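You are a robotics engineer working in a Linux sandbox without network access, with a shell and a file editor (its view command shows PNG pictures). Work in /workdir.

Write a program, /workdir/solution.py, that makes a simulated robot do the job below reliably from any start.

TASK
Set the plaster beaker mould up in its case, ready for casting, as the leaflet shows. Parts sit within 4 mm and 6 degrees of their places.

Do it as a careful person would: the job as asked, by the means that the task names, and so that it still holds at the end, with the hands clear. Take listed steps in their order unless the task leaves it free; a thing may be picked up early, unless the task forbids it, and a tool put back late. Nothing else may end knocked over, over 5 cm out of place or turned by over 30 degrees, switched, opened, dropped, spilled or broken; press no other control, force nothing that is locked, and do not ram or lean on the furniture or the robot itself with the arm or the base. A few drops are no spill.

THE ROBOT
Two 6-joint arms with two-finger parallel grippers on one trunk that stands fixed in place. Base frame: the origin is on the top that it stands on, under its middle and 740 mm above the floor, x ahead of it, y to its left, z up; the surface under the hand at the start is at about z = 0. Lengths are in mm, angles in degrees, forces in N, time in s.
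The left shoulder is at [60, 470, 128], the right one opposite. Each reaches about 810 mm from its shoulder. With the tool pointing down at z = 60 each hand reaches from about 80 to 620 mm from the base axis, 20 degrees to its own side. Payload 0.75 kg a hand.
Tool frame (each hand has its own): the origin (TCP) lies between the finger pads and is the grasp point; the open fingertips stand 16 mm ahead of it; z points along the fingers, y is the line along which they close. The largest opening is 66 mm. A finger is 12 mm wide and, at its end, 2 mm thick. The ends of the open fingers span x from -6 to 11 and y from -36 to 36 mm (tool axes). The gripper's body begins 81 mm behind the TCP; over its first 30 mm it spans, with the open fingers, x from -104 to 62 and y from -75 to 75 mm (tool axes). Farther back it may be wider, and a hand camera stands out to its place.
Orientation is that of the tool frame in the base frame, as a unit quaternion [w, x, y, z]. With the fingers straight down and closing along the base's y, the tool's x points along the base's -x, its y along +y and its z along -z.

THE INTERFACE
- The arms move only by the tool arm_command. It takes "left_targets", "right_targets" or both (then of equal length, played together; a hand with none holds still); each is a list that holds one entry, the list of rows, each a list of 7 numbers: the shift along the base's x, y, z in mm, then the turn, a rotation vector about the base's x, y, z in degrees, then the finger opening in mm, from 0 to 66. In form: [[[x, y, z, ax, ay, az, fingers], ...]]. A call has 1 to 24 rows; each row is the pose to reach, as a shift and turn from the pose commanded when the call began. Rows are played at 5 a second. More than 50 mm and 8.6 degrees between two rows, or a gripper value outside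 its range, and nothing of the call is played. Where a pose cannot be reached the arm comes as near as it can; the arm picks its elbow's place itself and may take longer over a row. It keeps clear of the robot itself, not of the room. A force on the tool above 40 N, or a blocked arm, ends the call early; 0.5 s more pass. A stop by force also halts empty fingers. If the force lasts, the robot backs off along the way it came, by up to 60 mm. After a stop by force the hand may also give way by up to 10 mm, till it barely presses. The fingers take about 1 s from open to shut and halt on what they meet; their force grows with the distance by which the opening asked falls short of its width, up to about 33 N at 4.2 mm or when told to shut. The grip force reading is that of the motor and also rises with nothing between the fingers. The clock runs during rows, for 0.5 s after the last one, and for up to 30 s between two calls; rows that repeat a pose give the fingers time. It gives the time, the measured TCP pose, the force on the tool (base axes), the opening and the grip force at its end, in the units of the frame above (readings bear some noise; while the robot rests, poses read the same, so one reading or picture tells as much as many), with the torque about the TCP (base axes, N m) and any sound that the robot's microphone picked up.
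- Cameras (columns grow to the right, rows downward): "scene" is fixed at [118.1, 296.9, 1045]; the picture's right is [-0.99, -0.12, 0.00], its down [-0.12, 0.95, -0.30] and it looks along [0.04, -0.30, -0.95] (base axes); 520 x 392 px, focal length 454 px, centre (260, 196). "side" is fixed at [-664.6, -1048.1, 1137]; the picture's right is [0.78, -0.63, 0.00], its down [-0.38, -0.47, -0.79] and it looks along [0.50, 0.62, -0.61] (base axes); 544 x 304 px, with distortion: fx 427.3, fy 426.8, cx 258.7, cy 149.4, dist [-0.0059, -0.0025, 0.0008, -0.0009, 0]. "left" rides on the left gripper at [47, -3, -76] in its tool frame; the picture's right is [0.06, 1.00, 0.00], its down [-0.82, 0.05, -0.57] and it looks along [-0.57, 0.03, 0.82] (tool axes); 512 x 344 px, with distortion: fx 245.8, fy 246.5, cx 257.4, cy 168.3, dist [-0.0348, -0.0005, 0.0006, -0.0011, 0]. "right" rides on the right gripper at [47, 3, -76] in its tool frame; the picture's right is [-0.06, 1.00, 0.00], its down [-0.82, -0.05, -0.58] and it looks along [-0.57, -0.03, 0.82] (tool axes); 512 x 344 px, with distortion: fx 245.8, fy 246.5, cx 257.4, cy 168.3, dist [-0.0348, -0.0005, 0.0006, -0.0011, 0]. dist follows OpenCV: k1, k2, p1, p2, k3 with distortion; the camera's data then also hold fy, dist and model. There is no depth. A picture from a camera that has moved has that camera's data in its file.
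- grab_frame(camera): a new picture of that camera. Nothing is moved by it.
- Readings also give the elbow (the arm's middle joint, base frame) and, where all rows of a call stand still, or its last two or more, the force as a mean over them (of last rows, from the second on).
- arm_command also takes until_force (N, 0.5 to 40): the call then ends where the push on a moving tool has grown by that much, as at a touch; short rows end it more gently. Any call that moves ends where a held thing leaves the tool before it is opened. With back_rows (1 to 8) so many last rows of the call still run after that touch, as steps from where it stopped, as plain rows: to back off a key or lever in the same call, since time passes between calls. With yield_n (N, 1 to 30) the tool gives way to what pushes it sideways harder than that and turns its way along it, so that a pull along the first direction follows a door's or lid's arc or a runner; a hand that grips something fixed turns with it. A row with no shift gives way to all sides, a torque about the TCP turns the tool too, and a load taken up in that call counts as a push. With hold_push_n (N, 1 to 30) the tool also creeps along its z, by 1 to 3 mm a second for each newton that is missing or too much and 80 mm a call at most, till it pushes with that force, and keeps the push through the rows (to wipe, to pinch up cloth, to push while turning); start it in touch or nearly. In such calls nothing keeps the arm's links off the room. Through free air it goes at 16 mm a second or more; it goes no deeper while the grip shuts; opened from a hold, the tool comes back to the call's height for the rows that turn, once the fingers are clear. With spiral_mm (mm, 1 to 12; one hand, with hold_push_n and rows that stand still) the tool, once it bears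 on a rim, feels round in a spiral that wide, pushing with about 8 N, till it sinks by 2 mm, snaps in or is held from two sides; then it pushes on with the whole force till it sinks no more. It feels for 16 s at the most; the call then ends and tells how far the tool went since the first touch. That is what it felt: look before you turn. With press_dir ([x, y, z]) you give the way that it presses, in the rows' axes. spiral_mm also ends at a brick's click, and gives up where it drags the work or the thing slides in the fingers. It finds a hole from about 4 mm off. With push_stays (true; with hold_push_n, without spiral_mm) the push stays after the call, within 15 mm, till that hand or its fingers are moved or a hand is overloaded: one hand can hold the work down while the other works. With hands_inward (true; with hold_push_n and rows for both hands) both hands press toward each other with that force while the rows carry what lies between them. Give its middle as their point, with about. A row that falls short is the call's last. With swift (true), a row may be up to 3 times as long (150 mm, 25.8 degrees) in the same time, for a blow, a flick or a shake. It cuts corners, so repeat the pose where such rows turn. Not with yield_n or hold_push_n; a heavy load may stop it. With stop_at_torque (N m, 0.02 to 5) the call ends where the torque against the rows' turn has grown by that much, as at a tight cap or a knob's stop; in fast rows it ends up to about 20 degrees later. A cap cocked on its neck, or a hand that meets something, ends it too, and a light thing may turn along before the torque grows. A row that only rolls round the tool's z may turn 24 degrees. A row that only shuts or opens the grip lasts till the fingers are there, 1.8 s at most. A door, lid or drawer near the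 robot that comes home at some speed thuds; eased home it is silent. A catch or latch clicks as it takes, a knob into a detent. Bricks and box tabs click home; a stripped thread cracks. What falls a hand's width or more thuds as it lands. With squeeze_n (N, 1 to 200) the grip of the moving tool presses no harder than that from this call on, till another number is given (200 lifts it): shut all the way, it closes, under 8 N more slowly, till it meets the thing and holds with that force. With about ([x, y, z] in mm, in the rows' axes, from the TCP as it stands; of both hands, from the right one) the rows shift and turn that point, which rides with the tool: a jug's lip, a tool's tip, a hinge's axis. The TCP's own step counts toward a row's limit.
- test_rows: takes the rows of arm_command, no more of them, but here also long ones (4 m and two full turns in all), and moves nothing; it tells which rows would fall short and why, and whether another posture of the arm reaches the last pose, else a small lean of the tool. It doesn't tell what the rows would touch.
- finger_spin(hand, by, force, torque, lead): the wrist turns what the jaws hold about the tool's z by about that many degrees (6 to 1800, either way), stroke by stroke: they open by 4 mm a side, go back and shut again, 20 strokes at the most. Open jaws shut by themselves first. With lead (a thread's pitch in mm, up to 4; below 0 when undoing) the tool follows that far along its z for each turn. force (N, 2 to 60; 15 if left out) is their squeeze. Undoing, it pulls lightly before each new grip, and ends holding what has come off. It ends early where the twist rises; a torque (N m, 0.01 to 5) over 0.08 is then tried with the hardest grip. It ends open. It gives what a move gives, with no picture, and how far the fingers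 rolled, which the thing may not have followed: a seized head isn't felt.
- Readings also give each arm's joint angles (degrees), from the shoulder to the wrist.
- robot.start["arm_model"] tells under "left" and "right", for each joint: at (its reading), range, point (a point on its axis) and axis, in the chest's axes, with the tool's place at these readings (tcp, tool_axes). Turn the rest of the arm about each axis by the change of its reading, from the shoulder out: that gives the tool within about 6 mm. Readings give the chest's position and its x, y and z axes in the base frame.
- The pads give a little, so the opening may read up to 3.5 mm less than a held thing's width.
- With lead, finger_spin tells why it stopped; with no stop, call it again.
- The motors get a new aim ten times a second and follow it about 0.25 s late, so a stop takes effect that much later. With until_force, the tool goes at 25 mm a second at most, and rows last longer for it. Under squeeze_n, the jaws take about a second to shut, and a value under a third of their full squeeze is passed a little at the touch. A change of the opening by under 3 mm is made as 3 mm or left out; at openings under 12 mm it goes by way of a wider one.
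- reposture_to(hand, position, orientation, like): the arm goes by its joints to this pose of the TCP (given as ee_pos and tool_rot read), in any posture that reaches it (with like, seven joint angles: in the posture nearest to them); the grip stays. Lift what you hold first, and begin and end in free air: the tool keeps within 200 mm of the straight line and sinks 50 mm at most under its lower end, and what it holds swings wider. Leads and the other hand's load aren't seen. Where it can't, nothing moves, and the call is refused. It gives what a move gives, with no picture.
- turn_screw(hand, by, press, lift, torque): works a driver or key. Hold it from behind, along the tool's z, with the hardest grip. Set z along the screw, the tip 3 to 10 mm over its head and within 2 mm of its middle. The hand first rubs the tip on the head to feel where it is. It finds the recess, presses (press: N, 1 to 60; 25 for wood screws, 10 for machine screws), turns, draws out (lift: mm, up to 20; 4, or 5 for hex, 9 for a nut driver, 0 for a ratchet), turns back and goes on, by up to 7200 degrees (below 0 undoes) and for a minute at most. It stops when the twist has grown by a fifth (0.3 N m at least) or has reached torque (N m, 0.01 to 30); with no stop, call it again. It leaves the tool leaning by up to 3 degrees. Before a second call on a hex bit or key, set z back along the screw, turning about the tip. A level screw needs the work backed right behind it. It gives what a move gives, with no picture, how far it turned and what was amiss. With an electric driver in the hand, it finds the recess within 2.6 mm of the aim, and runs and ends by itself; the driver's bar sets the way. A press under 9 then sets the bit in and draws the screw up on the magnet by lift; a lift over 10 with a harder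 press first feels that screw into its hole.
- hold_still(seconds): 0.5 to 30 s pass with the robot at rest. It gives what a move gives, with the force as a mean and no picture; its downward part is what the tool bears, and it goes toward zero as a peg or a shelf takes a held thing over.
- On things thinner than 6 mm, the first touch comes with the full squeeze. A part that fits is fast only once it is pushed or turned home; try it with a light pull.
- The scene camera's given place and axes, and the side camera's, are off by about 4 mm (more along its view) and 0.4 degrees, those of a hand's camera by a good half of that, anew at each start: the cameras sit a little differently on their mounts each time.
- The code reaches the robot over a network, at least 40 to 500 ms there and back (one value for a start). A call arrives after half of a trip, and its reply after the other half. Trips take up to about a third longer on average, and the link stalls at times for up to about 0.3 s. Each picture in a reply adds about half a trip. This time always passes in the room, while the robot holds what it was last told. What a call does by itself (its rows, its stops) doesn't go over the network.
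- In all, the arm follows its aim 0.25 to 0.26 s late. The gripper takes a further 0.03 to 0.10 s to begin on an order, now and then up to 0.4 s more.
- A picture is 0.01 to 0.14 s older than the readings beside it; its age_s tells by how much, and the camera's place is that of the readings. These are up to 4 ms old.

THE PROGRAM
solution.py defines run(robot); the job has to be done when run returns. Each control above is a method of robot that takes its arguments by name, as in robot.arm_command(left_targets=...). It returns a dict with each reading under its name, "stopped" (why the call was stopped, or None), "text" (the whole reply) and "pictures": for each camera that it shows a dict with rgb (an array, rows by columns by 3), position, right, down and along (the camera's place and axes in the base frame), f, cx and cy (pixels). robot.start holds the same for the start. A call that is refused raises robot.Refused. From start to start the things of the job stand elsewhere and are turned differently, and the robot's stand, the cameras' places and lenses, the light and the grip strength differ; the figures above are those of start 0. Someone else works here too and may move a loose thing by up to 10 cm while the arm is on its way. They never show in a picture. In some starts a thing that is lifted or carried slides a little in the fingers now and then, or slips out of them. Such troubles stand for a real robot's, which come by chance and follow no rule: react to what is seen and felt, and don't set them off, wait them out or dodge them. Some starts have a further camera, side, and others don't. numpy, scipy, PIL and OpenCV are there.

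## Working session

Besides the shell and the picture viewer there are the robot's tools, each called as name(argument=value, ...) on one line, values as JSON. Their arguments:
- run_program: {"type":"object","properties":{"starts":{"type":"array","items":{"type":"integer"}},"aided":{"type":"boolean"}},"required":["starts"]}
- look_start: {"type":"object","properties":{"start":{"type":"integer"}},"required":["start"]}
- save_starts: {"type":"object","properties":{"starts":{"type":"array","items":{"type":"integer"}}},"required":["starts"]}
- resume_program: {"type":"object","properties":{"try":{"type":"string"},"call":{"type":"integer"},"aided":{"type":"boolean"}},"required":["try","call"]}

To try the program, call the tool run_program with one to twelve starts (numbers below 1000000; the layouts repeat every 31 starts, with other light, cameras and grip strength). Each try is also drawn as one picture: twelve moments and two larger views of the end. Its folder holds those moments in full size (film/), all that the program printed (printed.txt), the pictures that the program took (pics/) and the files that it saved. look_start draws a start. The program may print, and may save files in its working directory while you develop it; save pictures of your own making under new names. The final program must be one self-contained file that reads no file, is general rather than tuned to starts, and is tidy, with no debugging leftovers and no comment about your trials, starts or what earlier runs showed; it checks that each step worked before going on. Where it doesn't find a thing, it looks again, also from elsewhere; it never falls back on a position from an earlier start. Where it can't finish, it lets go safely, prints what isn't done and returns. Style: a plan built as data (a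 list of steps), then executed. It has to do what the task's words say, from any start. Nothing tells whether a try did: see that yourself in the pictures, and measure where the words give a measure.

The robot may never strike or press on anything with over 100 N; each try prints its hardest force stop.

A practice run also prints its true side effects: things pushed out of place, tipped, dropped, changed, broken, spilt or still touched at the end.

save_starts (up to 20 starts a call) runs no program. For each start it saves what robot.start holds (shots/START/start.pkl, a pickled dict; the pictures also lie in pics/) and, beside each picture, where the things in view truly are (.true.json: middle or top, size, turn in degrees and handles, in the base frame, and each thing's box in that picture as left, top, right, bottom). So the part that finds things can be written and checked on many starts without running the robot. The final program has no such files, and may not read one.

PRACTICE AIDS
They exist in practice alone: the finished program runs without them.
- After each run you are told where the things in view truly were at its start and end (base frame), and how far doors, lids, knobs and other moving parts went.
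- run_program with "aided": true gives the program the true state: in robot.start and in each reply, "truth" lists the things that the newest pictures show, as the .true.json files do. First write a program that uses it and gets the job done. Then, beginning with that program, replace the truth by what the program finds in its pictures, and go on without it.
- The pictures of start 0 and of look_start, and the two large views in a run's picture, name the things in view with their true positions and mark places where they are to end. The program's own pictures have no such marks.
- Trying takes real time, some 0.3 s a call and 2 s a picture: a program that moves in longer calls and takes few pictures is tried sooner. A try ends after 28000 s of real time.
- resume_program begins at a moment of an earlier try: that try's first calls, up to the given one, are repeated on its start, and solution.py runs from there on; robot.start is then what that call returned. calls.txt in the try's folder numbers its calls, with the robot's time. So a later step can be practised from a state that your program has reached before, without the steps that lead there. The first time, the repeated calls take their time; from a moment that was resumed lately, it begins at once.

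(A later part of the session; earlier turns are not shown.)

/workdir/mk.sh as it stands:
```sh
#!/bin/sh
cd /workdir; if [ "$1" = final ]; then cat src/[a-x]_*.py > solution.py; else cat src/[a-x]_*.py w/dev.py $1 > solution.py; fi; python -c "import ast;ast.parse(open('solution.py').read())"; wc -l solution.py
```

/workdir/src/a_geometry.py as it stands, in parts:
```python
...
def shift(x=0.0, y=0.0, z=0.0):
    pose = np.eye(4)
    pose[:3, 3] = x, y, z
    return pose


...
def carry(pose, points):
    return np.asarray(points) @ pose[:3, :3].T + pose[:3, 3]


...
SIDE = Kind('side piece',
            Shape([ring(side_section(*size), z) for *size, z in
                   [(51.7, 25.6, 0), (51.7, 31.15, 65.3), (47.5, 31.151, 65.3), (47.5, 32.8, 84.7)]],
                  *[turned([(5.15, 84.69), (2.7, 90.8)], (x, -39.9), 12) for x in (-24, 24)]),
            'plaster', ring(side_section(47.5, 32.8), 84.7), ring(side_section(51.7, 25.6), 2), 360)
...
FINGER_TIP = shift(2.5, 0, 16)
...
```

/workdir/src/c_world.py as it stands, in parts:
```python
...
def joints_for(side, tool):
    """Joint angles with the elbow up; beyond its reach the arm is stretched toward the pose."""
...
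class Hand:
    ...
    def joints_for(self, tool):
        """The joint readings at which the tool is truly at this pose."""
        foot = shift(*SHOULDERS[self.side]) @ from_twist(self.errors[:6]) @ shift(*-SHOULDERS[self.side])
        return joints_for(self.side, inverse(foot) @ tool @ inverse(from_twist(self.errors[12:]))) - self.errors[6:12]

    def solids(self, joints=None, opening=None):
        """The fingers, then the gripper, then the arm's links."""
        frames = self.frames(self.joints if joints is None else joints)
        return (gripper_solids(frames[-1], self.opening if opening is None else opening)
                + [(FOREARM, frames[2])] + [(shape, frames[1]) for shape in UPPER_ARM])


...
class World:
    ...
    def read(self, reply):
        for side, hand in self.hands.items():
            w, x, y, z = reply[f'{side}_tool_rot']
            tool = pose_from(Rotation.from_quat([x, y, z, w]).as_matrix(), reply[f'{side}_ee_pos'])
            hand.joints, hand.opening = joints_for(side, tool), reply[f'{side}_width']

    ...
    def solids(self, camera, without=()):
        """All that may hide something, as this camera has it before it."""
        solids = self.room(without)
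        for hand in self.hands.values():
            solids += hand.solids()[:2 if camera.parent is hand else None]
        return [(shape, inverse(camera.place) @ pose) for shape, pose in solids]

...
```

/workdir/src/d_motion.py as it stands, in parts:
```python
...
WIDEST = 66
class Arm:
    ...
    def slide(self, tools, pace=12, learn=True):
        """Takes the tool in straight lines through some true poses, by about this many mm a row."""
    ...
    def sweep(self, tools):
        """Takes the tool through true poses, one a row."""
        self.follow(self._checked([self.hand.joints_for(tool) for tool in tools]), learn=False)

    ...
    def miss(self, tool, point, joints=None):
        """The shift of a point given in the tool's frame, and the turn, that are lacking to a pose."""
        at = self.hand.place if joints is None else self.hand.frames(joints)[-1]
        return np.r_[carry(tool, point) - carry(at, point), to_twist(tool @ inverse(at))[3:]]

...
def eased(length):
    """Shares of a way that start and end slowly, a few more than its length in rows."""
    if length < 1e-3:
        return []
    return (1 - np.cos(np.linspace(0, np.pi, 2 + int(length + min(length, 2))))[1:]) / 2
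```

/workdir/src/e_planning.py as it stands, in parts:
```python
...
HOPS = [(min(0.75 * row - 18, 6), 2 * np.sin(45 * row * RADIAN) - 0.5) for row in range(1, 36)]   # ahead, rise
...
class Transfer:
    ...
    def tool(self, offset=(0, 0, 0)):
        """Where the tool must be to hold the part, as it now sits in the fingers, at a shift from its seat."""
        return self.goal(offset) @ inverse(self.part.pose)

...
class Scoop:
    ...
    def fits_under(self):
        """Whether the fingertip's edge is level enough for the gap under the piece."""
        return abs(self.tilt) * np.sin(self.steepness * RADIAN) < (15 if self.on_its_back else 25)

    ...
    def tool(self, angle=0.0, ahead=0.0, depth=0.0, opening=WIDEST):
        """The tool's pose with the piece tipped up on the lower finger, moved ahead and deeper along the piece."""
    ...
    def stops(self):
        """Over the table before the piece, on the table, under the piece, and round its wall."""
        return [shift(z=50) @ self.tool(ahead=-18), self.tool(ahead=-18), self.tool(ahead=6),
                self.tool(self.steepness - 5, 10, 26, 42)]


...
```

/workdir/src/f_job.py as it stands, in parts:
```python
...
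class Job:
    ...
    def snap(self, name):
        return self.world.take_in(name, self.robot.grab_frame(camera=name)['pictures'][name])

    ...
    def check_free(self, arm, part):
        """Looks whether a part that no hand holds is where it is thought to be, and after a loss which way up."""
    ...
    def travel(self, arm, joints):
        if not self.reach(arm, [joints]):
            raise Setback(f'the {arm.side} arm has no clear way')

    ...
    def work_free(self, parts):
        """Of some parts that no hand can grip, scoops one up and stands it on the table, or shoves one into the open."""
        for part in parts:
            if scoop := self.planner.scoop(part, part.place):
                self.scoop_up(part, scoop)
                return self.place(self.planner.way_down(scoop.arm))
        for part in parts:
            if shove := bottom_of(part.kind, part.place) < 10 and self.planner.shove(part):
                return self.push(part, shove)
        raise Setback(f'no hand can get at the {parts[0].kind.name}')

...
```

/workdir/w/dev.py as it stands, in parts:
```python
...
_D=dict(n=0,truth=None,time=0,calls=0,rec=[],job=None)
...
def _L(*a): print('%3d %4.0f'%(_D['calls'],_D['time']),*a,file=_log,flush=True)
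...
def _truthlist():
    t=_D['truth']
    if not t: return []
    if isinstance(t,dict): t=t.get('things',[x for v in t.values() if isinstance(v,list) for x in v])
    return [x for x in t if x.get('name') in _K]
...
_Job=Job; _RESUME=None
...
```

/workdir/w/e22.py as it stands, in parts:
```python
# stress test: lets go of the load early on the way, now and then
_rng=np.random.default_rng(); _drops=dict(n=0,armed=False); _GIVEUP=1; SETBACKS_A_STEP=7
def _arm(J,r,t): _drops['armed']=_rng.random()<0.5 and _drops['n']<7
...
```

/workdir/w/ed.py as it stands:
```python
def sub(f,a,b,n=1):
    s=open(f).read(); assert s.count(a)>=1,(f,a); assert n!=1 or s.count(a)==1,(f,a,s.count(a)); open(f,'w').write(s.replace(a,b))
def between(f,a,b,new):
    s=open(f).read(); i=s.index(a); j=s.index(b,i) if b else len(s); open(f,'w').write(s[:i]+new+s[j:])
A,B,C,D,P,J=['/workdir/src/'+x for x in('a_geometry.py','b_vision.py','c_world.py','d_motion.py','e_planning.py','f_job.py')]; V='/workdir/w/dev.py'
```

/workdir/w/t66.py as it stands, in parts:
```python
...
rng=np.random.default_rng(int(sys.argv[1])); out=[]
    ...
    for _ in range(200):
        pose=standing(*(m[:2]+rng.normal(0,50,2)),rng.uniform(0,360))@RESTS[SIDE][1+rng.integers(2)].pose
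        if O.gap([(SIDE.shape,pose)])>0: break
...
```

run_program(starts=[78,79,80,81,82,83], aided=true)

```text
start 78: the program ran to its end; ended at 1207 s after 478 calls; force stops 0; side effects: none; picture: runs/045_start78/film.png
truly, at the start (base frame, mm): foot piece middle [392.0, 193.0, 13.0], turned 135.0 degrees; side piece middle [141.0, 80.0, 46.0], turned -18.0 degrees; side piece middle [249.0, 336.0, 46.0], turned -104.0 degrees; side piece middle [402.0, -225.0, 46.0], turned -86.0 degrees; side piece middle [291.0, 243.0, 46.0], turned 80.0 degrees; collar half middle [125.0, -212.0, 12.0], turned -19.0 degrees; collar half middle [99.0, -308.0, 12.0], turned 25.0 degrees; mould band middle [265.0, -378.0, 16.0], turned 70.0 degrees; filling cup middle [424.0, 66.0, 25.0], turned 26.0 degrees; mould case middle [257.0, -86.0, 31.0], turned -98.0 degrees; leaflet middle [577.0, -141.0, 133.0], turned -99.0 degrees
truly, at the end (base frame, mm): foot piece middle [257.0, -86.0, 33.0], turned -144.0 degrees; side piece middle [251.0, -120.0, 74.0], turned -8.0 degrees; side piece middle [262.0, -51.0, 74.0], turned 172.0 degrees; side piece middle [221.0, -81.0, 74.0], turned -98.0 degrees; side piece middle [292.0, -91.0, 74.0], turned 82.0 degrees; collar half middle [232.0, -82.0, 125.0], turned -98.0 degrees; collar half middle [280.0, -89.0, 125.0], turned 81.0 degrees; mould band middle [256.0, -85.0, 110.0], turned 82.0 degrees; filling cup middle [257.0, -85.0, 148.0], turned -70.0 degrees

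start 79: the program ran to its end; ended at 1838 s after 656 calls; force stops 0; side effects: none; picture: runs/045_start79/film.png
truly, at the start (base frame, mm): foot piece middle [139.0, 277.0, 13.0], turned -87.0 degrees; side piece middle [399.0, 343.0, 46.0], turned 173.0 degrees; side piece middle [266.0, 185.0, 46.0], turned -17.0 degrees; side piece middle [131.0, 176.0, 46.0], turned -89.0 degrees; side piece middle [373.0, 212.0, 46.0], turned 94.0 degrees; collar half middle [340.0, -166.0, 12.0], turned -83.0 degrees; collar half middle [235.0, -273.0, 12.0], turned -73.0 degrees; mould band middle [505.0, -271.0, 16.0], turned -30.0 degrees; filling cup middle [466.0, 12.0, 25.0], turned -99.0 degrees; mould case middle [291.0, 35.0, 31.0], turned -85.0 degrees; leaflet middle [626.0, 68.0, 133.0], turned -86.0 degrees
truly, at the end (base frame, mm): foot piece middle [291.0, 35.0, 33.0], turned -171.0 degrees; side piece middle [288.0, 70.0, 74.0], turned -175.0 degrees; side piece middle [293.0, 0.0, 74.0], turned 4.0 degrees; side piece middle [327.0, 37.0, 74.0], turned 94.0 degrees; side piece middle [255.0, 32.0, 74.0], turned -86.0 degrees; collar half middle [315.0, 37.0, 125.0], turned 94.0 degrees; collar half middle [267.0, 33.0, 125.0], turned -85.0 degrees; mould band middle [291.0, 36.0, 110.0], turned -86.0 degrees; filling cup middle [291.0, 35.0, 148.0], turned 176.0 degrees

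start 80: the program ran to its end; ended at 1923 s after 659 calls; force stops 0; side effects: none; picture: runs/045_start80/film.png
truly, at the start (base frame, mm): foot piece middle [377.0, 206.0, 13.0], turned -134.0 degrees; side piece middle [308.0, 316.0, 46.0], turned -102.0 degrees; side piece middle [438.0, 332.0, 46.0], turned -16.0 degrees; side piece middle [337.0, 118.0, 46.0], turned -173.0 degrees; side piece middle [100.0, 140.0, 46.0], turned 104.0 degrees; collar half middle [386.0, -246.0, 12.0], turned -65.0 degrees; collar half middle [205.0, -336.0, 12.0], turned -25.0 degrees; mould band middle [538.0, -267.0, 16.0], turned 12.0 degrees; filling cup middle [482.0, 100.0, 25.0], turned 74.0 degrees; mould case middle [342.0, -16.0, 31.0], turned -85.0 degrees; leaflet middle [647.0, 53.0, 133.0], turned -86.0 degrees
truly, at the end (base frame, mm): foot piece middle [342.0, -15.0, 33.0], turned -160.0 degrees; side piece middle [338.0, 20.0, 74.0], turned -175.0 degrees; side piece middle [377.0, -13.0, 74.0], turned 95.0 degrees; side piece middle [306.0, -20.0, 74.0], turned -85.0 degrees; side piece middle [344.0, -51.0, 74.0], turned 5.0 degrees; collar half middle [366.0, -14.0, 125.0], turned 96.0 degrees; collar half middle [317.0, -17.0, 125.0], turned -84.0 degrees; mould band middle [342.0, -15.0, 110.0], turned 95.0 degrees; filling cup middle [342.0, -15.0, 148.0], turned 142.0 degrees

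start 81: the program ran to its end; ended at 1939 s after 564 calls; force stops 0; side effects: none; picture: runs/045_start81/film.png
truly, at the start (base frame, mm): foot piece middle [359.0, 264.0, 13.0], turned -132.0 degrees; side piece middle [234.0, 93.0, 46.0], turned 87.0 degrees; side piece middle [222.0, 335.0, 46.0], turned -83.0 degrees; side piece middle [88.0, 111.0, 46.0], turned 44.0 degrees; side piece middle [313.0, 126.0, 46.0], turned 69.0 degrees; collar half middle [327.0, -260.0, 12.0], turned 53.0 degrees; collar half middle [299.0, -385.0, 12.0], turned 132.0 degrees; mould band middle [475.0, -416.0, 16.0], turned -108.0 degrees; filling cup middle [470.0, -139.0, 25.0], turned 127.0 degrees; mould case middle [308.0, -63.0, 31.0], turned -82.0 degrees; leaflet middle [622.0, -42.0, 133.0], turned -81.0 degrees
truly, at the end (base frame, mm): foot piece middle [307.0, -62.0, 33.0], turned 90.0 degrees; side piece middle [312.0, -98.0, 74.0], turned 8.0 degrees; side piece middle [227.0, 345.0, 17.0], turned -77.0 degrees; side piece middle [272.0, -66.0, 74.0], turned -82.0 degrees; side piece middle [342.0, -57.0, 74.0], turned 98.0 degrees; collar half middle [327.0, -260.0, 12.0], turned 53.0 degrees; collar half middle [299.0, -385.0, 12.0], turned 132.0 degrees; mould band middle [475.0, -416.0, 16.0], turned -108.0 degrees; filling cup middle [470.0, -139.0, 25.0], turned 127.0 degrees
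NOT done: the left side piece into the case
NOT done: the near collar half onto the keys
NOT done: the far collar half onto the keys
NOT done: the band onto the shoulders
NOT done: the filling cup into the collar

start 82: the program ran to its end; ended at 2557 s after 921 calls; force stops 0; side effects: mould side3 was dropped, not set down; mould side0 was dropped, not set down; mould side2 was dropped, not set down; picture: runs/045_start82/film.png
truly, at the start (base frame, mm): foot piece middle [119.0, 165.0, 13.0], turned 102.0 degrees; side piece middle [309.0, 383.0, 46.0], turned 55.0 degrees; side piece middle [270.0, 151.0, 46.0], turned 174.0 degrees; side piece middle [395.0, 229.0, 46.0], turned -52.0 degrees; side piece middle [159.0, 349.0, 46.0], turned 69.0 degrees; collar half middle [163.0, -213.0, 12.0], turned 59.0 degrees; collar half middle [240.0, -338.0, 12.0], turned -38.0 degrees; mould band middle [410.0, -278.0, 16.0], turned -139.0 degrees; filling cup middle [406.0, 112.0, 25.0], turned -75.0 degrees; mould case middle [312.0, -27.0, 31.0], turned -92.0 degrees; leaflet middle [651.0, -15.0, 133.0], turned -92.0 degrees
truly, at the end (base frame, mm): foot piece middle [312.0, -27.0, 33.0], turned 4.0 degrees; side piece middle [312.0, 8.0, 74.0], turned 178.0 degrees; side piece middle [276.0, -26.0, 74.0], turned -92.0 degrees; side piece middle [348.0, -29.0, 74.0], turned 88.0 degrees; side piece middle [310.0, -63.0, 74.0], turned -2.0 degrees; collar half middle [337.0, -28.0, 125.0], turned 88.0 degrees; collar half middle [288.0, -26.0, 125.0], turned -92.0 degrees; mould band middle [312.0, -27.0, 110.0], turned -92.0 degrees; filling cup middle [314.0, -27.0, 148.0], turned -15.0 degrees

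start 83: the program ran to its end; ended at 1516 s after 507 calls; force stops 0; side effects: mould side0 is still touched; picture: runs/045_start83/film.png
truly, at the start (base frame, mm): foot piece middle [318.0, 123.0, 13.0], turned 176.0 degrees; side piece middle [234.0, 204.0, 46.0], turned 115.0 degrees; side piece middle [78.0, 174.0, 46.0], turned -68.0 degrees; side piece middle [139.0, -17.0, 46.0], turned -76.0 degrees; side piece middle [423.0, 156.0, 46.0], turned 160.0 degrees; collar half middle [318.0, -523.0, 12.0], turned 140.0 degrees; collar half middle [190.0, -191.0, 12.0], turned 63.0 degrees; mould band middle [385.0, -300.0, 16.0], turned -26.0 degrees; filling cup middle [485.0, -61.0, 25.0], turned -110.0 degrees; mould case middle [337.0, -95.0, 31.0], turned -86.0 degrees; leaflet middle [666.0, -132.0, 133.0], turned -87.0 degrees
truly, at the end (base frame, mm): foot piece middle [338.0, -94.0, 33.0], turned 28.0 degrees; side piece middle [68.0, 58.0, 21.0], turned 54.0 degrees; side piece middle [149.0, 70.0, 24.0], turned 43.0 degrees; side piece middle [302.0, -96.0, 74.0], turned -86.0 degrees; side piece middle [115.0, -69.0, 46.0], turned 44.0 degrees; collar half middle [318.0, -523.0, 12.0], turned 140.0 degrees; collar half middle [190.0, -191.0, 12.0], turned 63.0 degrees; mould band middle [385.0, -300.0, 16.0], turned -26.0 degrees; filling cup middle [485.0, -61.0, 25.0], turned -110.0 degrees
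NOT done: the right side piece into the case
NOT done: the far side piece into the case
NOT done: the left side piece into the case
NOT done: the near collar half onto the keys
NOT done: the far collar half onto the keys
NOT done: the band onto the shoulders
NOT done: the filling cup into the collar
```

```bash
cd /workdir; for s in 81 83; do echo == $s; grep "NOTE\|SETBACK\|CRASH\|END" runs/045_start$s/log.txt | cut -c1-230 | tail -42; done; for s in 78 79 80 82; do echo $s $(grep -c "NOTE DROP" runs/045_start$s/log.txt); done
```

```text
== 81
 37  110 SETBACK the foot piece is not where it was
 52  160 NOTE closely 11s foot 4 [ 427  256] True [] TRUE [([419.0, 247.0, 13.0], 0, -133.0)]
 67  206 NOTE DROP foot piece 6 [418.1, 218.1, 132.8] [('foot', [430.0, 222.0, 25.0], 90)]
 68  207 SETBACK dropped
 82  250 NOTE closely 12s foot 4 [ 431  227] True [] TRUE [([430.0, 222.0, 25.0], 90, -157.0)]
 84  274 NOTE turning 0s left 49 90 [ 435.5  228.6   25.2] slants 0 0 [ 400.8  230.8   25.2]
 96  302 NOTE DROP foot piece 4 [427.4, 221.1, 127.3] []
 97  303 SETBACK dropped
113  357 NOTE closely 12s foot 4 [ 418  270] True [] TRUE [([412.0, 262.0, 13.0], 0, -123.0)]
129  407 NOTE DROP foot piece 5 [412.6, 255.8, 131.1] []
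130  408 SETBACK dropped
146  460 NOTE closely 12s foot 4 [ 416  263] True [] TRUE [([410.0, 262.0, 13.0], 0, -126.0)]
276  802 NOTE DROP side piece 7 [213.9, 322.2, 185.4] [('side', [159.0, 333.0, 17.0], 90)]
277  804 SETBACK dropped
291  847 NOTE closely 23s side 4 [ 164  340] True [] TRUE [([159.0, 333.0, 17.0], 90, -85.0)]
307  910 NOTE DROP side piece 6 [302.6, 134.5, 140.5] [('side', [159.0, 333.0, 17.0], 90)]
308  911 SETBACK dropped
323  959 NOTE closely 22s side 4 [ 321  132] True [] TRUE [([315.0, 125.0, 46.0], 0, 71.0)]
363 1087 NOTE scoop left 90 55 -8 180 [ 164.2  339.5   16.8]
376 1132 SETBACK the side piece is not in the fingers
392 1186 NOTE closely 25s side 4 [ 173  341] True [] TRUE [([168.0, 335.0, 17.0], 90, -84.0)]
395 1222 NOTE scoop left 90 38 24 0 [ 173.0  340.9   16.8]
407 1263 SETBACK the side piece is not in the fingers
422 1312 NOTE closely 28s side 4 [ 189  325] True [] TRUE [([177.0, 335.0, 17.0], 90, -82.0)]
425 1351 NOTE scoop left 90 45 -16 180 [ 182.5  341.4   16.8]
438 1397 SETBACK the side piece is not in the fingers
454 1452 NOTE closely 26s side 4 [ 192  343] True [] TRUE [([187.0, 336.0, 17.0], 90, -80.0)]
457 1490 NOTE scoop left 90 55 -8 180 [ 192.3  342.7   16.8]
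470 1535 SETBACK the side piece is not in the fingers
485 1588 NOTE closely 26s side 4 [ 201  344] True [] TRUE [([196.0, 338.0, 17.0], 90, -79.0)]
488 1626 NOTE scoop left 90 45 16 0 [ 201.5  344.5   16.8]
500 1666 SETBACK the side piece is not in the fingers
515 1715 NOTE closely 30s side 4 [ 211  347] True [] TRUE [([206.0, 340.0, 17.0], 90, -78.0)]
518 1756 NOTE scoop left 90 38 16 0 [ 211.2  346.7   16.8]
530 1797 SETBACK the side piece is not in the fingers
545 1845 NOTE closely 30s side 4 [ 221  349] True [] TRUE [([216.0, 343.0, 17.0], 90, -78.0)]
548 1886 NOTE scoop left 90 45 16 0 [ 221.6  349.0   16.8]
560 1926 SETBACK the side piece is not in the fingers
564 1938 END
== 83
131  332 NOTE DROP side piece 6 [73.4, 163.9, 263.9] [('side', [132.0, 226.0, 15.0], 94)]
132  333 SETBACK dropped
146  383 NOTE closely 25s side 4 [ 133  228] True [] TRUE [([234.0, 204.0, 46.0], 0, 115.0), ([132.0, 226.0, 15.0], 94, -66.0)]
195  522 NOTE DROP side piece 6 [123.0, 2.1, 280.9] [('side', [71.0, 59.0, 21.0], 92), ('side', [132.0, 226.0, 15.0], 94)]
196  523 SETBACK dropped
211  571 NOTE closely 23s side 4 [ 89  62] True [] TRUE [([71.0, 60.0, 21.0], 92, 58.0)]
228  634 NOTE DROP side piece 4 [426.2, 156.4, 214.0] [('side', [71.0, 60.0, 21.0], 92), ('side', [132.0, 226.0, 15.0], 94), ('side', [441.0, 220.0, 17.0], 90)]
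229  635 SETBACK dropped
242  676 NOTE closely 24s side 4 [ 441  221] True [] TRUE [([441.0, 220.0, 17.0], 90, 162.0)]
245  711 NOTE scoop left 91 45 0 0 [ 70.5  62.2  20.8]
300  869 NOTE DROP side piece 5 [118.6, 4.5, 260.7] [('side', [116.0, -11.0, 17.0], 90), ('side', [132.0, 226.0, 15.0], 94), ('side', [441.0, 220.0, 17.0], 90)]
301  870 SETBACK dropped
315  916 NOTE closely 24s side 4 [116  -9] True [] TRUE [([116.0, -11.0, 17.0], 90, 6.0)]
318  947 NOTE scoop right 90 45 8 0 [115.5  -9.4  16.8]
367 1068 NOTE DROP side piece 5 [117.6, 3.3, 249.0] [('side', [70.0, 56.0, 22.0], 92), ('side', [132.0, 226.0, 15.0], 94), ('side', [441.0, 220.0, 17.0], 90)]
368 1069 SETBACK dropped
383 1117 NOTE closely 24s side 4 [ 89  59] True [] TRUE [([70.0, 56.0, 22.0], 92, 58.0)]
386 1155 NOTE scoop left 93 45 0 0 [ 133.0  227.2   14.1]
434 1277 NOTE DROP side piece 5 [180.7, 8.3, 261.4] [('side', [68.0, 58.0, 22.0], 92), ('side', [149.0, 70.0, 24.0], 91), ('side', [441.0, 220.0, 17.0], 90)]
435 1278 SETBACK dropped
449 1325 NOTE closely 25s side 4 [ 167   68] True [] TRUE [([68.0, 58.0, 21.0], 92, 54.0), ([149.0, 70.0, 24.0], 91, 43.0)]
452 1363 NOTE scoop left 90 45 0 180 [ 441.6  220.9   16.8]
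503 1506 NOTE DROP side piece 5 [119.8, -55.6, 248.5] [('side', [68.0, 58.0, 21.0], 92), ('side', [149.0, 70.0, 24.0], 91)]
504 1507 SETBACK dropped
507 1516 END
78 2
79 5
80 7
82 7
```

```bash
cd /workdir && grep -A14 "NOTE scoop" runs/045_start81/log.txt | cut -c1-200 | head -64; echo; grep -A10 "NOTE scoop left 90\|NOTE scoop right 90" runs/045_start8[023]/log.txt runs/045_start79/log.txt -h | grep "scoop\|slide\|fingers" | cut -c1-200 | head -50
```

```text
363 1087 NOTE scoop left 90 55 -8 180 [ 164.2  339.5   16.8]
367 1101   pic139 left 0.2s si6:244/68/91 | chg [-0.4 -0.0  0.2 -0.0  0.1  0.0] err [ 1.3  0.1  4.2  0.9] tilt 90
368 1105   slide miss [ 0.3  1.5 -1.7  0.1 -0.0  0.0] F [-2.8 -2.2  5.3] w 65.8
369 1106   slide miss [ 0.4  1.6 -1.5  0.2 -0.1  0.1] F [-2.6 -1.2  8.1] w 65.3
373 1123   fingers 42 -> 42.0 0.2
374 1127   slide miss [-0.3  0.0  0.0 -0.3 -0.3  0.1] F [-1.9 -2.9 -1.6] w 42.0
375 1130   fingers 0 -> 0.0 25.9
376 1132   slide miss [ 0.3 -0.7  0.8 -0.1 -0.3 -0.3] F [-0.3  1.2 -1.3] w 0.0
376 1132 SETBACK the side piece is not in the fingers
376 1132 STEP the left side piece into the case
377 1135   fingers 34.5 -> 35.0 0.2
378 1137   slide miss [ 0.5 -1.1  0.8  0.2 -0.4  0.1] F [ 0.0  0.6 -1.1] w 35.0
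382 1152   pic140 scene 0.1s ca1:152/49/100
382 1152   find 4.3s missing [] leaflet [625.9 -35.9 -81.5] []
382 1152   pic141 scene 0.1s ca1:152/49/100
--
395 1222 NOTE scoop left 90 38 24 0 [ 173.0  340.9   16.8]
398 1231   pic147 left 0.3s si6:248/72/97 | chg [ 0.2 -0.0 -0.3 -0.0  0.2 -0.0] err [ 2.4  0.0  4.1  0.2] tilt 90
399 1234   slide miss [ 0.4  1.5 -1.9  0.4 -0.0  0.2] F [-3.4  0.1  7.3] w 65.4
400 1236   slide miss [ 0.4  1.5 -1.9  0.4 -0.0  0.2] F [-3.3  0.7  7.6] w 65.4
404 1253   fingers 42 -> 42.0 0.1
405 1258   slide miss [ 0.9  0.4 -0.3  0.2 -0.2  0.1] F [-0.4  2.0 -0.4] w 42.0
406 1261   fingers 0 -> 0.0 16.6
407 1263   slide miss [ 0.2  1.7  0.1  0.4 -0.4  0.0] F [ 0.1 -1.3 -2.2] w 0.0
407 1263 SETBACK the side piece is not in the fingers
407 1263 STEP the left side piece into the case
408 1266   fingers 34.5 -> 35.0 0.1
409 1269   slide miss [ 0.1 -0.6  0.6  0.1  0.1 -0.1] F [ 0.4 -3.5 -0.5] w 35.0
412 1277   pic148 scene 0.1s ca1:152/49/100
412 1277   find 4.9s missing [] leaflet [625.9 -35.9 -81.5] []
412 1277   pic149 scene 0.1s ca1:152/49/100
--
425 1351 NOTE scoop left 90 45 -16 180 [ 182.5  341.4   16.8]
429 1365   pic155 left 0.2s si6:219/70/96 | chg [-0.2 -0.0 -0.0 -0.0  0.3  0.0] err [ 1.4 -0.0  4.1  0.4] tilt 90
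430 1369   slide miss [ 0.1  0.9 -1.9  0.2  0.0  0.2] F [-4.5  3.0  8.5] w 65.2
431 1370   slide miss [ 0.1  0.9 -1.9  0.2 -0.0  0.1] F [-3.5  2.7  9.4] w 65.3
435 1388   fingers 42 -> 42.0 0.1
436 1392   slide miss [ 0.2 -0.7 -0.6 -0.1  0.0  0.1] F [-0.4  2.3 -1.5] w 42.0
437 1395   fingers 0 -> 0.0 25.6
438 1397   slide miss [ 0.2  0.6  0.4  0.1 -0.3 -0.2] F [ 0.9 -1.0 -2.0] w 0.0
438 1397 SETBACK the side piece is not in the fingers
438 1397 STEP the left side piece into the case
439 1400   fingers 34.5 -> 35.0 0.1
440 1403   slide miss [-0.4 -0.8  0.4 -0.1 -0.2 -0.4] F [ 0.1  0.1 -0.9] w 35.0
444 1417   pic156 scene 0.1s ca1:152/49/100
444 1417   find 4.6s missing [] leaflet [625.9 -35.9 -81.5] []
444 1417   pic157 scene 0.2s ca1:152/49/100
--
457 1490 NOTE scoop left 90 55 -8 180 [ 192.3  342.7   16.8]
461 1504   pic163 left 0.2s si6:244/72/97 | chg [-0.5 -0.0 -0.3 -0.0  0.2  0.0] err [ 0.6 -0.1  4.1  0.1] tilt 90
462 1508   slide miss [ 0.4  0.1 -2.0  0.1 -0.2  0.0] F [ 1.6  3.4  4.5] w 65.5
463 1510   slide miss [ 0.4  0.4 -1.9  0.0 -0.0  0.1] F [ 1.3  5.7  8.9] w 65.3
467 1527   fingers 42 -> 42.0 0.1
468 1530   slide miss [ 0.4  0.1  0.5 -0.1 -0.2 -0.2] F [ 1.2 -2.7 -1.9] w 42.0
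469 1533   fingers 0 -> 0.0 23.5
470 1535   slide miss [ 0.5  0.1  0.7  0.2 -0.2 -0.3] F [ 0.5  1.7 -4.4] w 0.0
470 1535 SETBACK the side piece is not in the fingers
470 1535 STEP the left side piece into the case
471 1539   fingers 34.5 -> 35.0 0.2
475 1554   pic164 scene 0.1s ca1:152/49/100
475 1554   find 4.9s missing [] leaflet [625.9 -35.9 -81.5] []
475 1554   pic165 scene 0.1s ca1:152/49/100
478 1568   pic166 left 0.0s 
--

237  710 NOTE scoop left 90 45 0 0 [ 420.9  273.7   16.8]
240  720   slide miss [ 1.2  0.4 -2.1  0.4  0.0  0.2] F [ 1.4 -2.9  1.4] w 65.8
241  721   slide miss [ 1.1  0.4 -2.1  0.4  0.0  0.2] F [-5.5  5.5  1.9] w 65.8
245  738   fingers 42 -> 42.1 0.2
246  743   slide miss [ 0.1  0.9  0.0  0.1 -0.2  0.3] F [-4.9  4.5 -1.7] w 42.1
247  745   fingers 0 -> 17.6 31.7
248  748   slide miss [ 0.4  0.3  2.5  0.1 -0.3 -0.0] F [-1.3  0.1 -2.6] w 17.3
517 1473 NOTE scoop right 90 55 -8 0 [157.7 -75.4  16.8]
521 1485   slide miss [-0.2 -0.5 -2.5 -0.1 -0.1  0.0] F [-2.5 -3.6  1.5] w 65.6
522 1487   slide miss [-0.5 -1.1 -2.4 -0.3 -0.3  0.3] F [-2.3 -4.1  6.0] w 65.6
526 1504   fingers 42 -> 41.9 0.0
527 1507   slide miss [ 0.1 -0.8 -0.6 -0.0  0.0 -0.1] F [ 0.6  1.9 -0.7] w 41.9
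528 1510   fingers 0 -> 0.0 22.5
529 1512   slide miss [-0.3 -1.8 -1.1 -0.3  0.1 -0.1] F [ 0.6  1.8  0.4] w 0.0
529 1512 SETBACK the side piece is not in the fingers
530 1515   fingers 34.5 -> 35.0 0.1
546 1588 NOTE scoop right 90 55 -8 0 [151.4 -67.3  16.8]
550 1602   slide miss [-0.0 -0.9 -2.8 -0.2 -0.2 -0.3] F [-0.4  0.4  1.0] w 65.8
551 1604   slide miss [-0.2 -1.0 -2.8 -0.4 -0.1  0.2] F [ 2.7 -1.0  6.5] w 65.8
555 1620   fingers 42 -> 41.9 0.1
556 1624   slide miss [ 0.8 -0.4  0.1 -0.1 -0.1 -0.2] F [-0.4  2.2 -1.6] w 41.9
557 1626   fingers 0 -> 0.0 26.0
558 1629   slide miss [ 0.7  0.2  2.4  0.4 -0.1 -0.1] F [ 0.2 -0.7 -2.7] w 0.0
558 1629 SETBACK the side piece is not in the fingers
559 1631   fingers 34.5 -> 35.0 0.1
575 1709 NOTE scoop right 90 55 -8 0 [146.6 -59.2  16.8]
579 1723   slide miss [-2.4 -0.8 -2.9 -0.3 -0.5  0.6] F [ 0.0 -6.8 10.3] w 65.9
580 1724   slide miss [-2.4 -0.5 -2.7 -0.5 -0.3  0.7] F [ 0.2 -2.2  5.3] w 65.3
584 1741   fingers 42 -> 41.9 0.6
585 1745   slide miss [-0.9 -0.4  0.7 -0.1 -0.0  0.3] F [ 0.1 -0.9 -1.4] w 42.1
586 1747   fingers 0 -> 17.9 32.9
587 1750   slide miss [-0.1  0.0  4.0  0.5 -0.1 -0.0] F [ 2.1  5.8 -1.4] w 17.4
318  947 NOTE scoop right 90 45 8 0 [115.5  -9.4  16.8]
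322  958   slide miss [-2.5 -0.6 -2.2 -0.3 -0.1  0.5] F [-0.4  1.7  1.2] w 65.5
323  960   slide miss [-2.7 -0.9 -2.1 -0.4  0.3  0.3] F [-1.8 -0.4  2.5] w 65.5
327  976   fingers 42 -> 42.2 0.2
328  981   slide miss [-1.6 -0.7 -1.0 -0.4  0.3  0.1] F [ 0.5  2.7 -2.0] w 42.2
329  983   fingers 0 -> 17.0 32.8
330  986   slide miss [-1.0  2.1  6.1  0.7  0.1 -0.1] F [-1.0 -2.2 -3.7] w 17.0
452 1363 NOTE scoop left 90 45 0 180 [ 441.6  220.9   16.8]
455 1372   slide miss [-0.4  1.1 -2.6 -0.1  0.1 -0.3] F [ 2.7 -0.3  2.5] w 65.9
456 1374   slide miss [-0.6  1.1 -2.6 -0.1  0.2 -0.1] F [ 3.5 -0.6  2.1] w 65.9
460 1390   fingers 42 -> 42.2 0.5
461 1394   slide miss [ 0.6 -0.6  1.9 -0.3 -0.4 -0.3] F [-1.6  1.4 -2.6] w 42.2
462 1396   fingers 0 -> 17.8 33.1
463 1399   slide miss [ 0.2 -0.4  5.2 -0.5 -0.5 -0.2] F [ 1.9  0.2 -3.5] w 17.4
```

```bash
cd /workdir && ls runs/045_start81/snap*.pkl | tr '\n' ' '; cat > w/e24.py <<'E'
_RESUME='/workdir/runs/045_start81/snap362.pkl'; _KEEP=True
def _say(J,arm,part,tag):
    J.snap(arm.side); t=min([t for t in _truthlist() if t['name']=='side piece'] or [dict(centre=(0,0,0),tilt=0)],key=lambda t:np.linalg.norm(part.middle-t['centre']))
    low=min(carry(p,s.corners)[:,2].min() for s,p in arm.hand.solids()[:2])
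    _L('NOTE',tag,'w %.1f low %.1f'%(arm.hand.opening,low),np.array(_D['last'][arm.side+'_force']),t['centre'],t['tilt'])
def _su(J,part,scoop):
    arm=scoop.arm; J.planner.scooped.append((part, arm, scoop.steepness)); arm.opening=WIDEST
    _L('NOTE scoop',arm.side,scoop.steepness,scoop.tilt,scoop.yaw)
    J.travel(arm, arm.hand.joints_for(scoop.stops[0])); J.check_free(arm, part)
    scoop = replace(scoop, source=part.place); _, before, _, around = scoop.stops
    for _ in range(2): arm.slide([shift(z=-4) @ before], pace=8, learn=False)
    felt = -arm.miss(before, FINGER_TIP[:3, 3])[2]; _say(J,arm,part,'felt %.1f'%felt)
    arm.sweep([shift(z=felt + rise) @ scoop.tool(ahead=ahead) for ahead, rise in HOPS]); _say(J,arm,part,'hopped')
    steep = max(scoop.steepness - 3, 48); E=eased(16)
    for a,b in((0,3),(3,5),(5,8)):
        arm.sweep([scoop.tool(share * (steep - 8), 6 + 4 * share) for share in E[a:b]]); _say(J,arm,part,'raised %.0f'%(E[b-1]*(steep-8)))
    raise RuntimeError('lost part')
_Job.scoop_up=_su
E
./mk.sh w/e24.py
```

```text
runs/045_start81/snap006.pkl runs/045_start81/snap033.pkl runs/045_start81/snap040.pkl runs/045_start81/snap054.pkl runs/045_start81/snap071.pkl runs/045_start81/snap101.pkl runs/045_start81/snap115.pkl runs/045_start81/snap134.pkl runs/045_start81/snap181.pkl runs/045_start81/snap222.pkl runs/045_start81/snap263.pkl runs/045_start81/snap280.pkl runs/045_start81/snap293.pkl runs/045_start81/snap312.pkl runs/045_start81/snap325.pkl runs/045_start81/snap362.pkl runs/045_start81/snap381.pkl runs/045_start81/snap394.pkl runs/045_start81/snap411.pkl runs/045_start81/snap424.pkl runs/045_start81/snap443.pkl runs/045_start81/snap456.pkl runs/045_start81/snap474.pkl runs/045_start81/snap487.pkl runs/045_start81/snap504.pkl runs/045_start81/snap517.pkl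 runs/045_start81/snap534.pkl runs/045_start81/snap547.pkl 2409 solution.py
```

resume_program(try="045_start81", call=362, aided=true)

```text
start 81: the program ran to its end; ended at 1126 s after 20 calls; force stops 0; side effects: none; picture: runs/046_start81/film.png
truly, at the start (base frame, mm): foot piece middle [359.0, 264.0, 13.0], turned -132.0 degrees; side piece middle [234.0, 93.0, 46.0], turned 87.0 degrees; side piece middle [222.0, 335.0, 46.0], turned -83.0 degrees; side piece middle [88.0, 111.0, 46.0], turned 44.0 degrees; side piece middle [313.0, 126.0, 46.0], turned 69.0 degrees; collar half middle [327.0, -260.0, 12.0], turned 53.0 degrees; collar half middle [299.0, -385.0, 12.0], turned 132.0 degrees; mould band middle [475.0, -416.0, 16.0], turned -108.0 degrees; filling cup middle [470.0, -139.0, 25.0], turned 127.0 degrees; mould case middle [308.0, -63.0, 31.0], turned -82.0 degrees; leaflet middle [622.0, -42.0, 133.0], turned -81.0 degrees
truly, at the end (base frame, mm): foot piece middle [307.0, -62.0, 33.0], turned 90.0 degrees; side piece middle [312.0, -98.0, 74.0], turned 8.0 degrees; side piece middle [168.0, 334.0, 17.0], turned -84.0 degrees; side piece middle [272.0, -66.0, 74.0], turned -82.0 degrees; side piece middle [342.0, -57.0, 74.0], turned 98.0 degrees; collar half middle [327.0, -260.0, 12.0], turned 53.0 degrees; collar half middle [299.0, -385.0, 12.0], turned 132.0 degrees; mould band middle [475.0, -416.0, 16.0], turned -108.0 degrees; filling cup middle [470.0, -139.0, 25.0], turned 127.0 degrees; mould case middle [308.0, -63.0, 31.0], turned -82.0 degrees
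CRASH lost part
```

```bash
cd /workdir && r=$(ls -d runs/*_start81 | tail -1); cat $r/log.txt | cut -c1-200; ls $r/pics | grep png | tr '\n' ' '
```

```text
  3 1090 STEP the left side piece into the case
  4 1090   pic1 scene 0.2s ca1:152/49/100
  4 1090 NOTE scoop left 55 -8 180
  8 1104   pic2 left 0.1s si6:243/68/94 | chg [-0.4 -0.0  0.1 -0.0  0.2  0.0] err [ 1.3  0.1  4.1  0.9] tilt 90
  9 1108   slide miss [ 0.2  1.5 -1.4  0.2 -0.1  0.1] F [ 2.9  1.0  3.1] w 65.5
 10 1110   slide miss [ 0.3  1.7 -1.2  0.3 -0.1  0.2] F [-2.1 -1.0  9.4] w 65.3
 11 1110 NOTE felt -2.8 w 65.3 low -2.5 [-2.1 -1.0  9.4] [159.0, 333.0, 17.0] 90
 14 1119 NOTE hopped w 66.0 low -1.2 [ 1.1 -0.8 -0.1] [164.0, 333.0, 17.0] 90
 16 1121 NOTE raised 3 w 66.0 low 3.9 [-0.8 -2.8 -3.9] [165.0, 333.0, 17.0] 90
 18 1124 NOTE raised 7 w 66.0 low 10.8 [-0.4 -0.6 -1.8] [166.0, 333.0, 17.0] 90
 20 1126 NOTE raised 17 w 66.0 low 24.2 [ 0.7 -1.1 -2.0] [168.0, 334.0, 17.0] 90
 20 1126 CRASH lost part
 20 1126 END
418_scene.png 422_left.png 425_left.png 428_left.png 430_left.png 432_left.png 434_left.png 
```

```bash
cd /workdir && python - <<'E'
import cv2,numpy as np
ims=[cv2.imread('runs/046_start81/pics/%d_left.png'%n) for n in(425,428,430,432)]
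ims=[cv2.resize(i[60:344,0:512],None,fx=1.7,fy=1.7,interpolation=cv2.INTER_CUBIC) for i in ims]
cv2.imwrite('w/a.png',np.vstack([np.hstack(ims[:2]),np.hstack(ims[2:])]))
E
```

```text
(no output)
```

View /workdir/w/a.png

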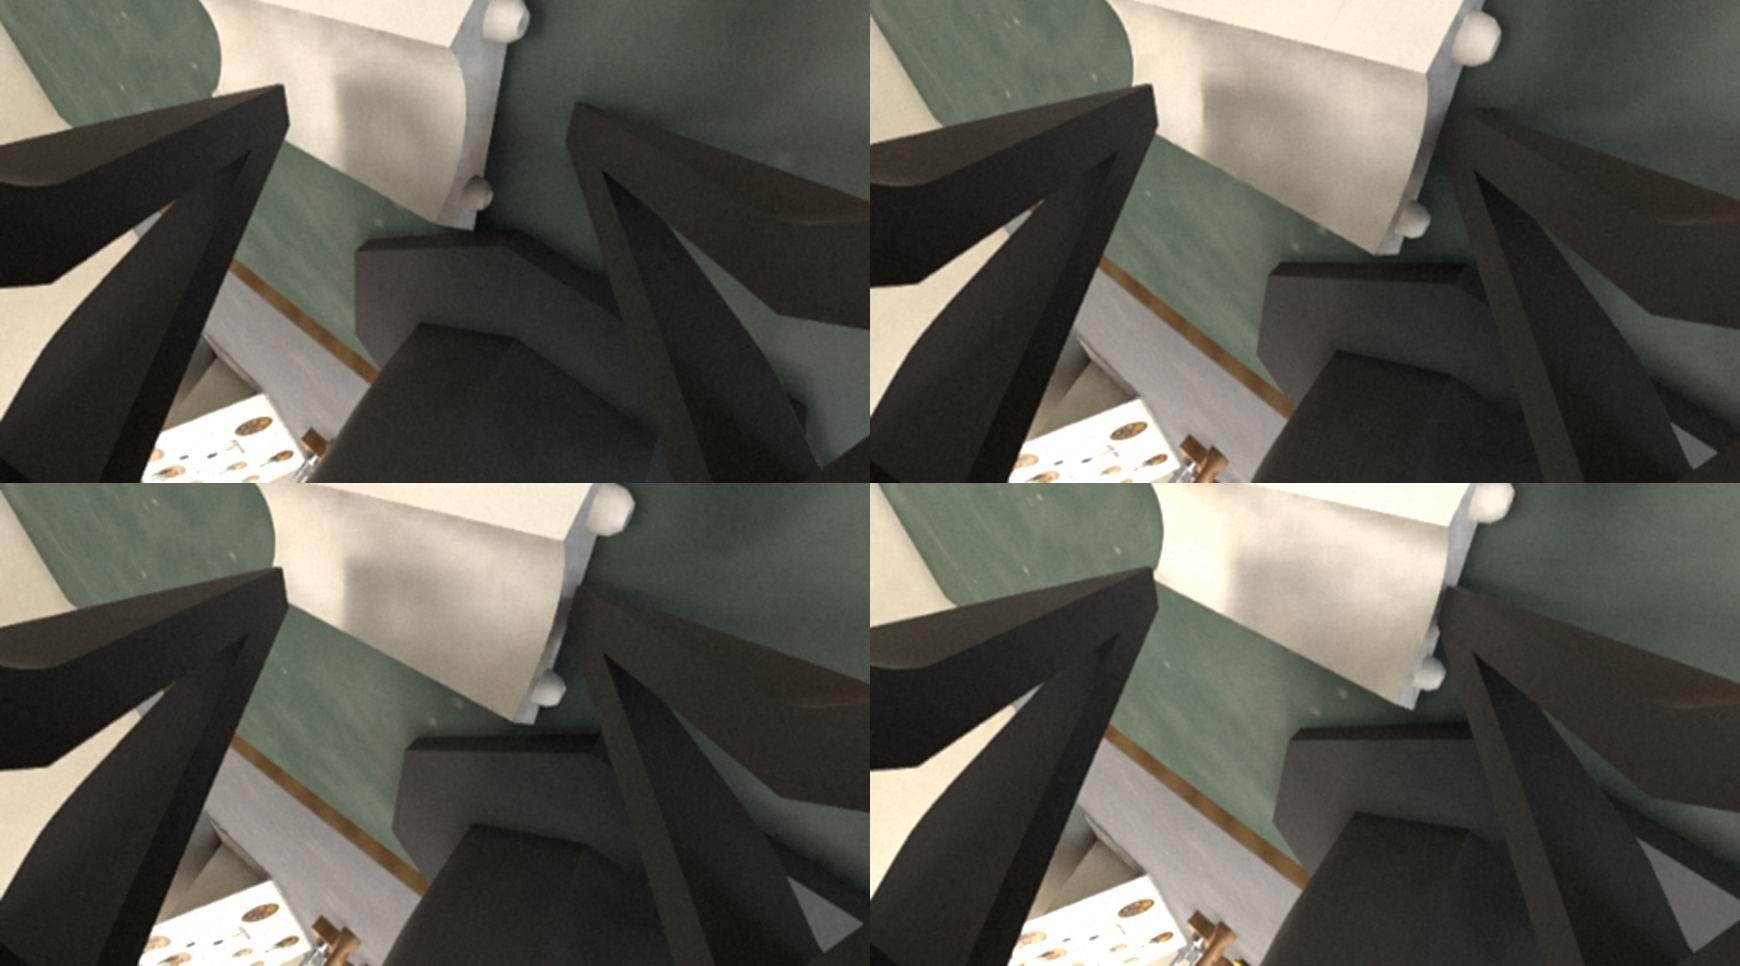

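```bash
cd /workdir && for r in runs/045*; do grep -A1 "NOTE scoop" <(grep "NOTE scoop\|SETBACK\|transfer" $r/log.txt) | grep -v '^--' | paste - - | awk '{ok=($0~/transfer/)?"ok":"FAIL"; print $6,$7,$8,ok}'; done | sort | uniq -c; python - <<'E'
exec(open('w/ed.py').read())
sub(P,"(15 if self.on_its_back else 25)","(6 if self.on_its_back else 25)")
sub('w/t66.py',"RESTS[SIDE][1+rng.integers(2)]","RESTS[SIDE][1]")
E
(timeout 560 python w/t66.py 6 90 > w/o1.txt &  timeout 560 python w/t66.py 7 90 > w/o2.txt; wait); cat w/o1.txt w/o2.txt
```

```text
      1 90 38 16 FAIL
      1 90 38 24 FAIL
      1 90 45 -16 FAIL
      2 90 45 0 ok
      2 90 45 16 FAIL
      1 90 45 8 ok
      4 90 55 -8 FAIL
      1 90 55 -8 ok
      1 91 45 0 ok
      2 93 45 0 ok
      1 93 45 8 ok
      2 93 55 16 ok
76 [443.4  40.5  16.8] 99 2 dp [ 440.4 -271.4   16.8] 5s
76 [438.3  77.   16.8] 166 2 dd [430.8 -97.1  16.8] 3s
75 [ 492.5 -164.3   16.8] 79 2 pp [446.1  23.8  16.8] 3s
75 [ 490.6 -132.6   16.8] 119 2 dd [433.2  63.3  16.8] 3s
76 [470.7  33.9  16.8] -58 2 dd [495.4 -90.7  16.8] 5s
76 [416.9 -15.3  16.8] -73 2 dp [ 501.2 -225.7   16.8] 7s
76 [427.9  22.5  16.8] 154 2 dd [434.2 -67.3  16.8] 4s
Counter({0: 31, 1: 21, 2: 7})
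74 [508.9 -40.3  16.8] 35 2 dp [457.1 220.9  16.8] 4s
76 [446.8  -9.6  16.8] -122 3 ddd [429.   75.5  16.8] 4s
76 [423.3 -33.2  16.8] -100 fail dddpd [437.  -11.5  16.8] 13s
76 [418.4  -5.5  16.8] -101 4 dppd [ 475.6 -369.9   16.8] 10s
Counter({0: 45, 1: 19, 2: 1, 3: 1, 'fail': 1, 4: 1})
```

```bash
cd /workdir && sed -i 's/; SETBACKS_A_STEP=7//; s/<7$/<6/' w/e22.py && python - <<'E'
exec(open('w/ed.py').read())
sub(J,'''"""Of some parts that no hand can grip, scoops one up and stands it on the table, or shoves one into the open."""''','''"""Of some parts that no hand can grip, stands one up by scooping it, or shoves one into the open."""''')
E
./mk.sh w/e22.py; head -4 w/e22.py
```

```text
2415 solution.py

# stress test: lets go of the load early on the way, now and then
_rng=np.random.default_rng(); _drops=dict(n=0,armed=False); _GIVEUP=1
def _arm(J,r,t): _drops['armed']=_rng.random()<0.5 and _drops['n']<6
```

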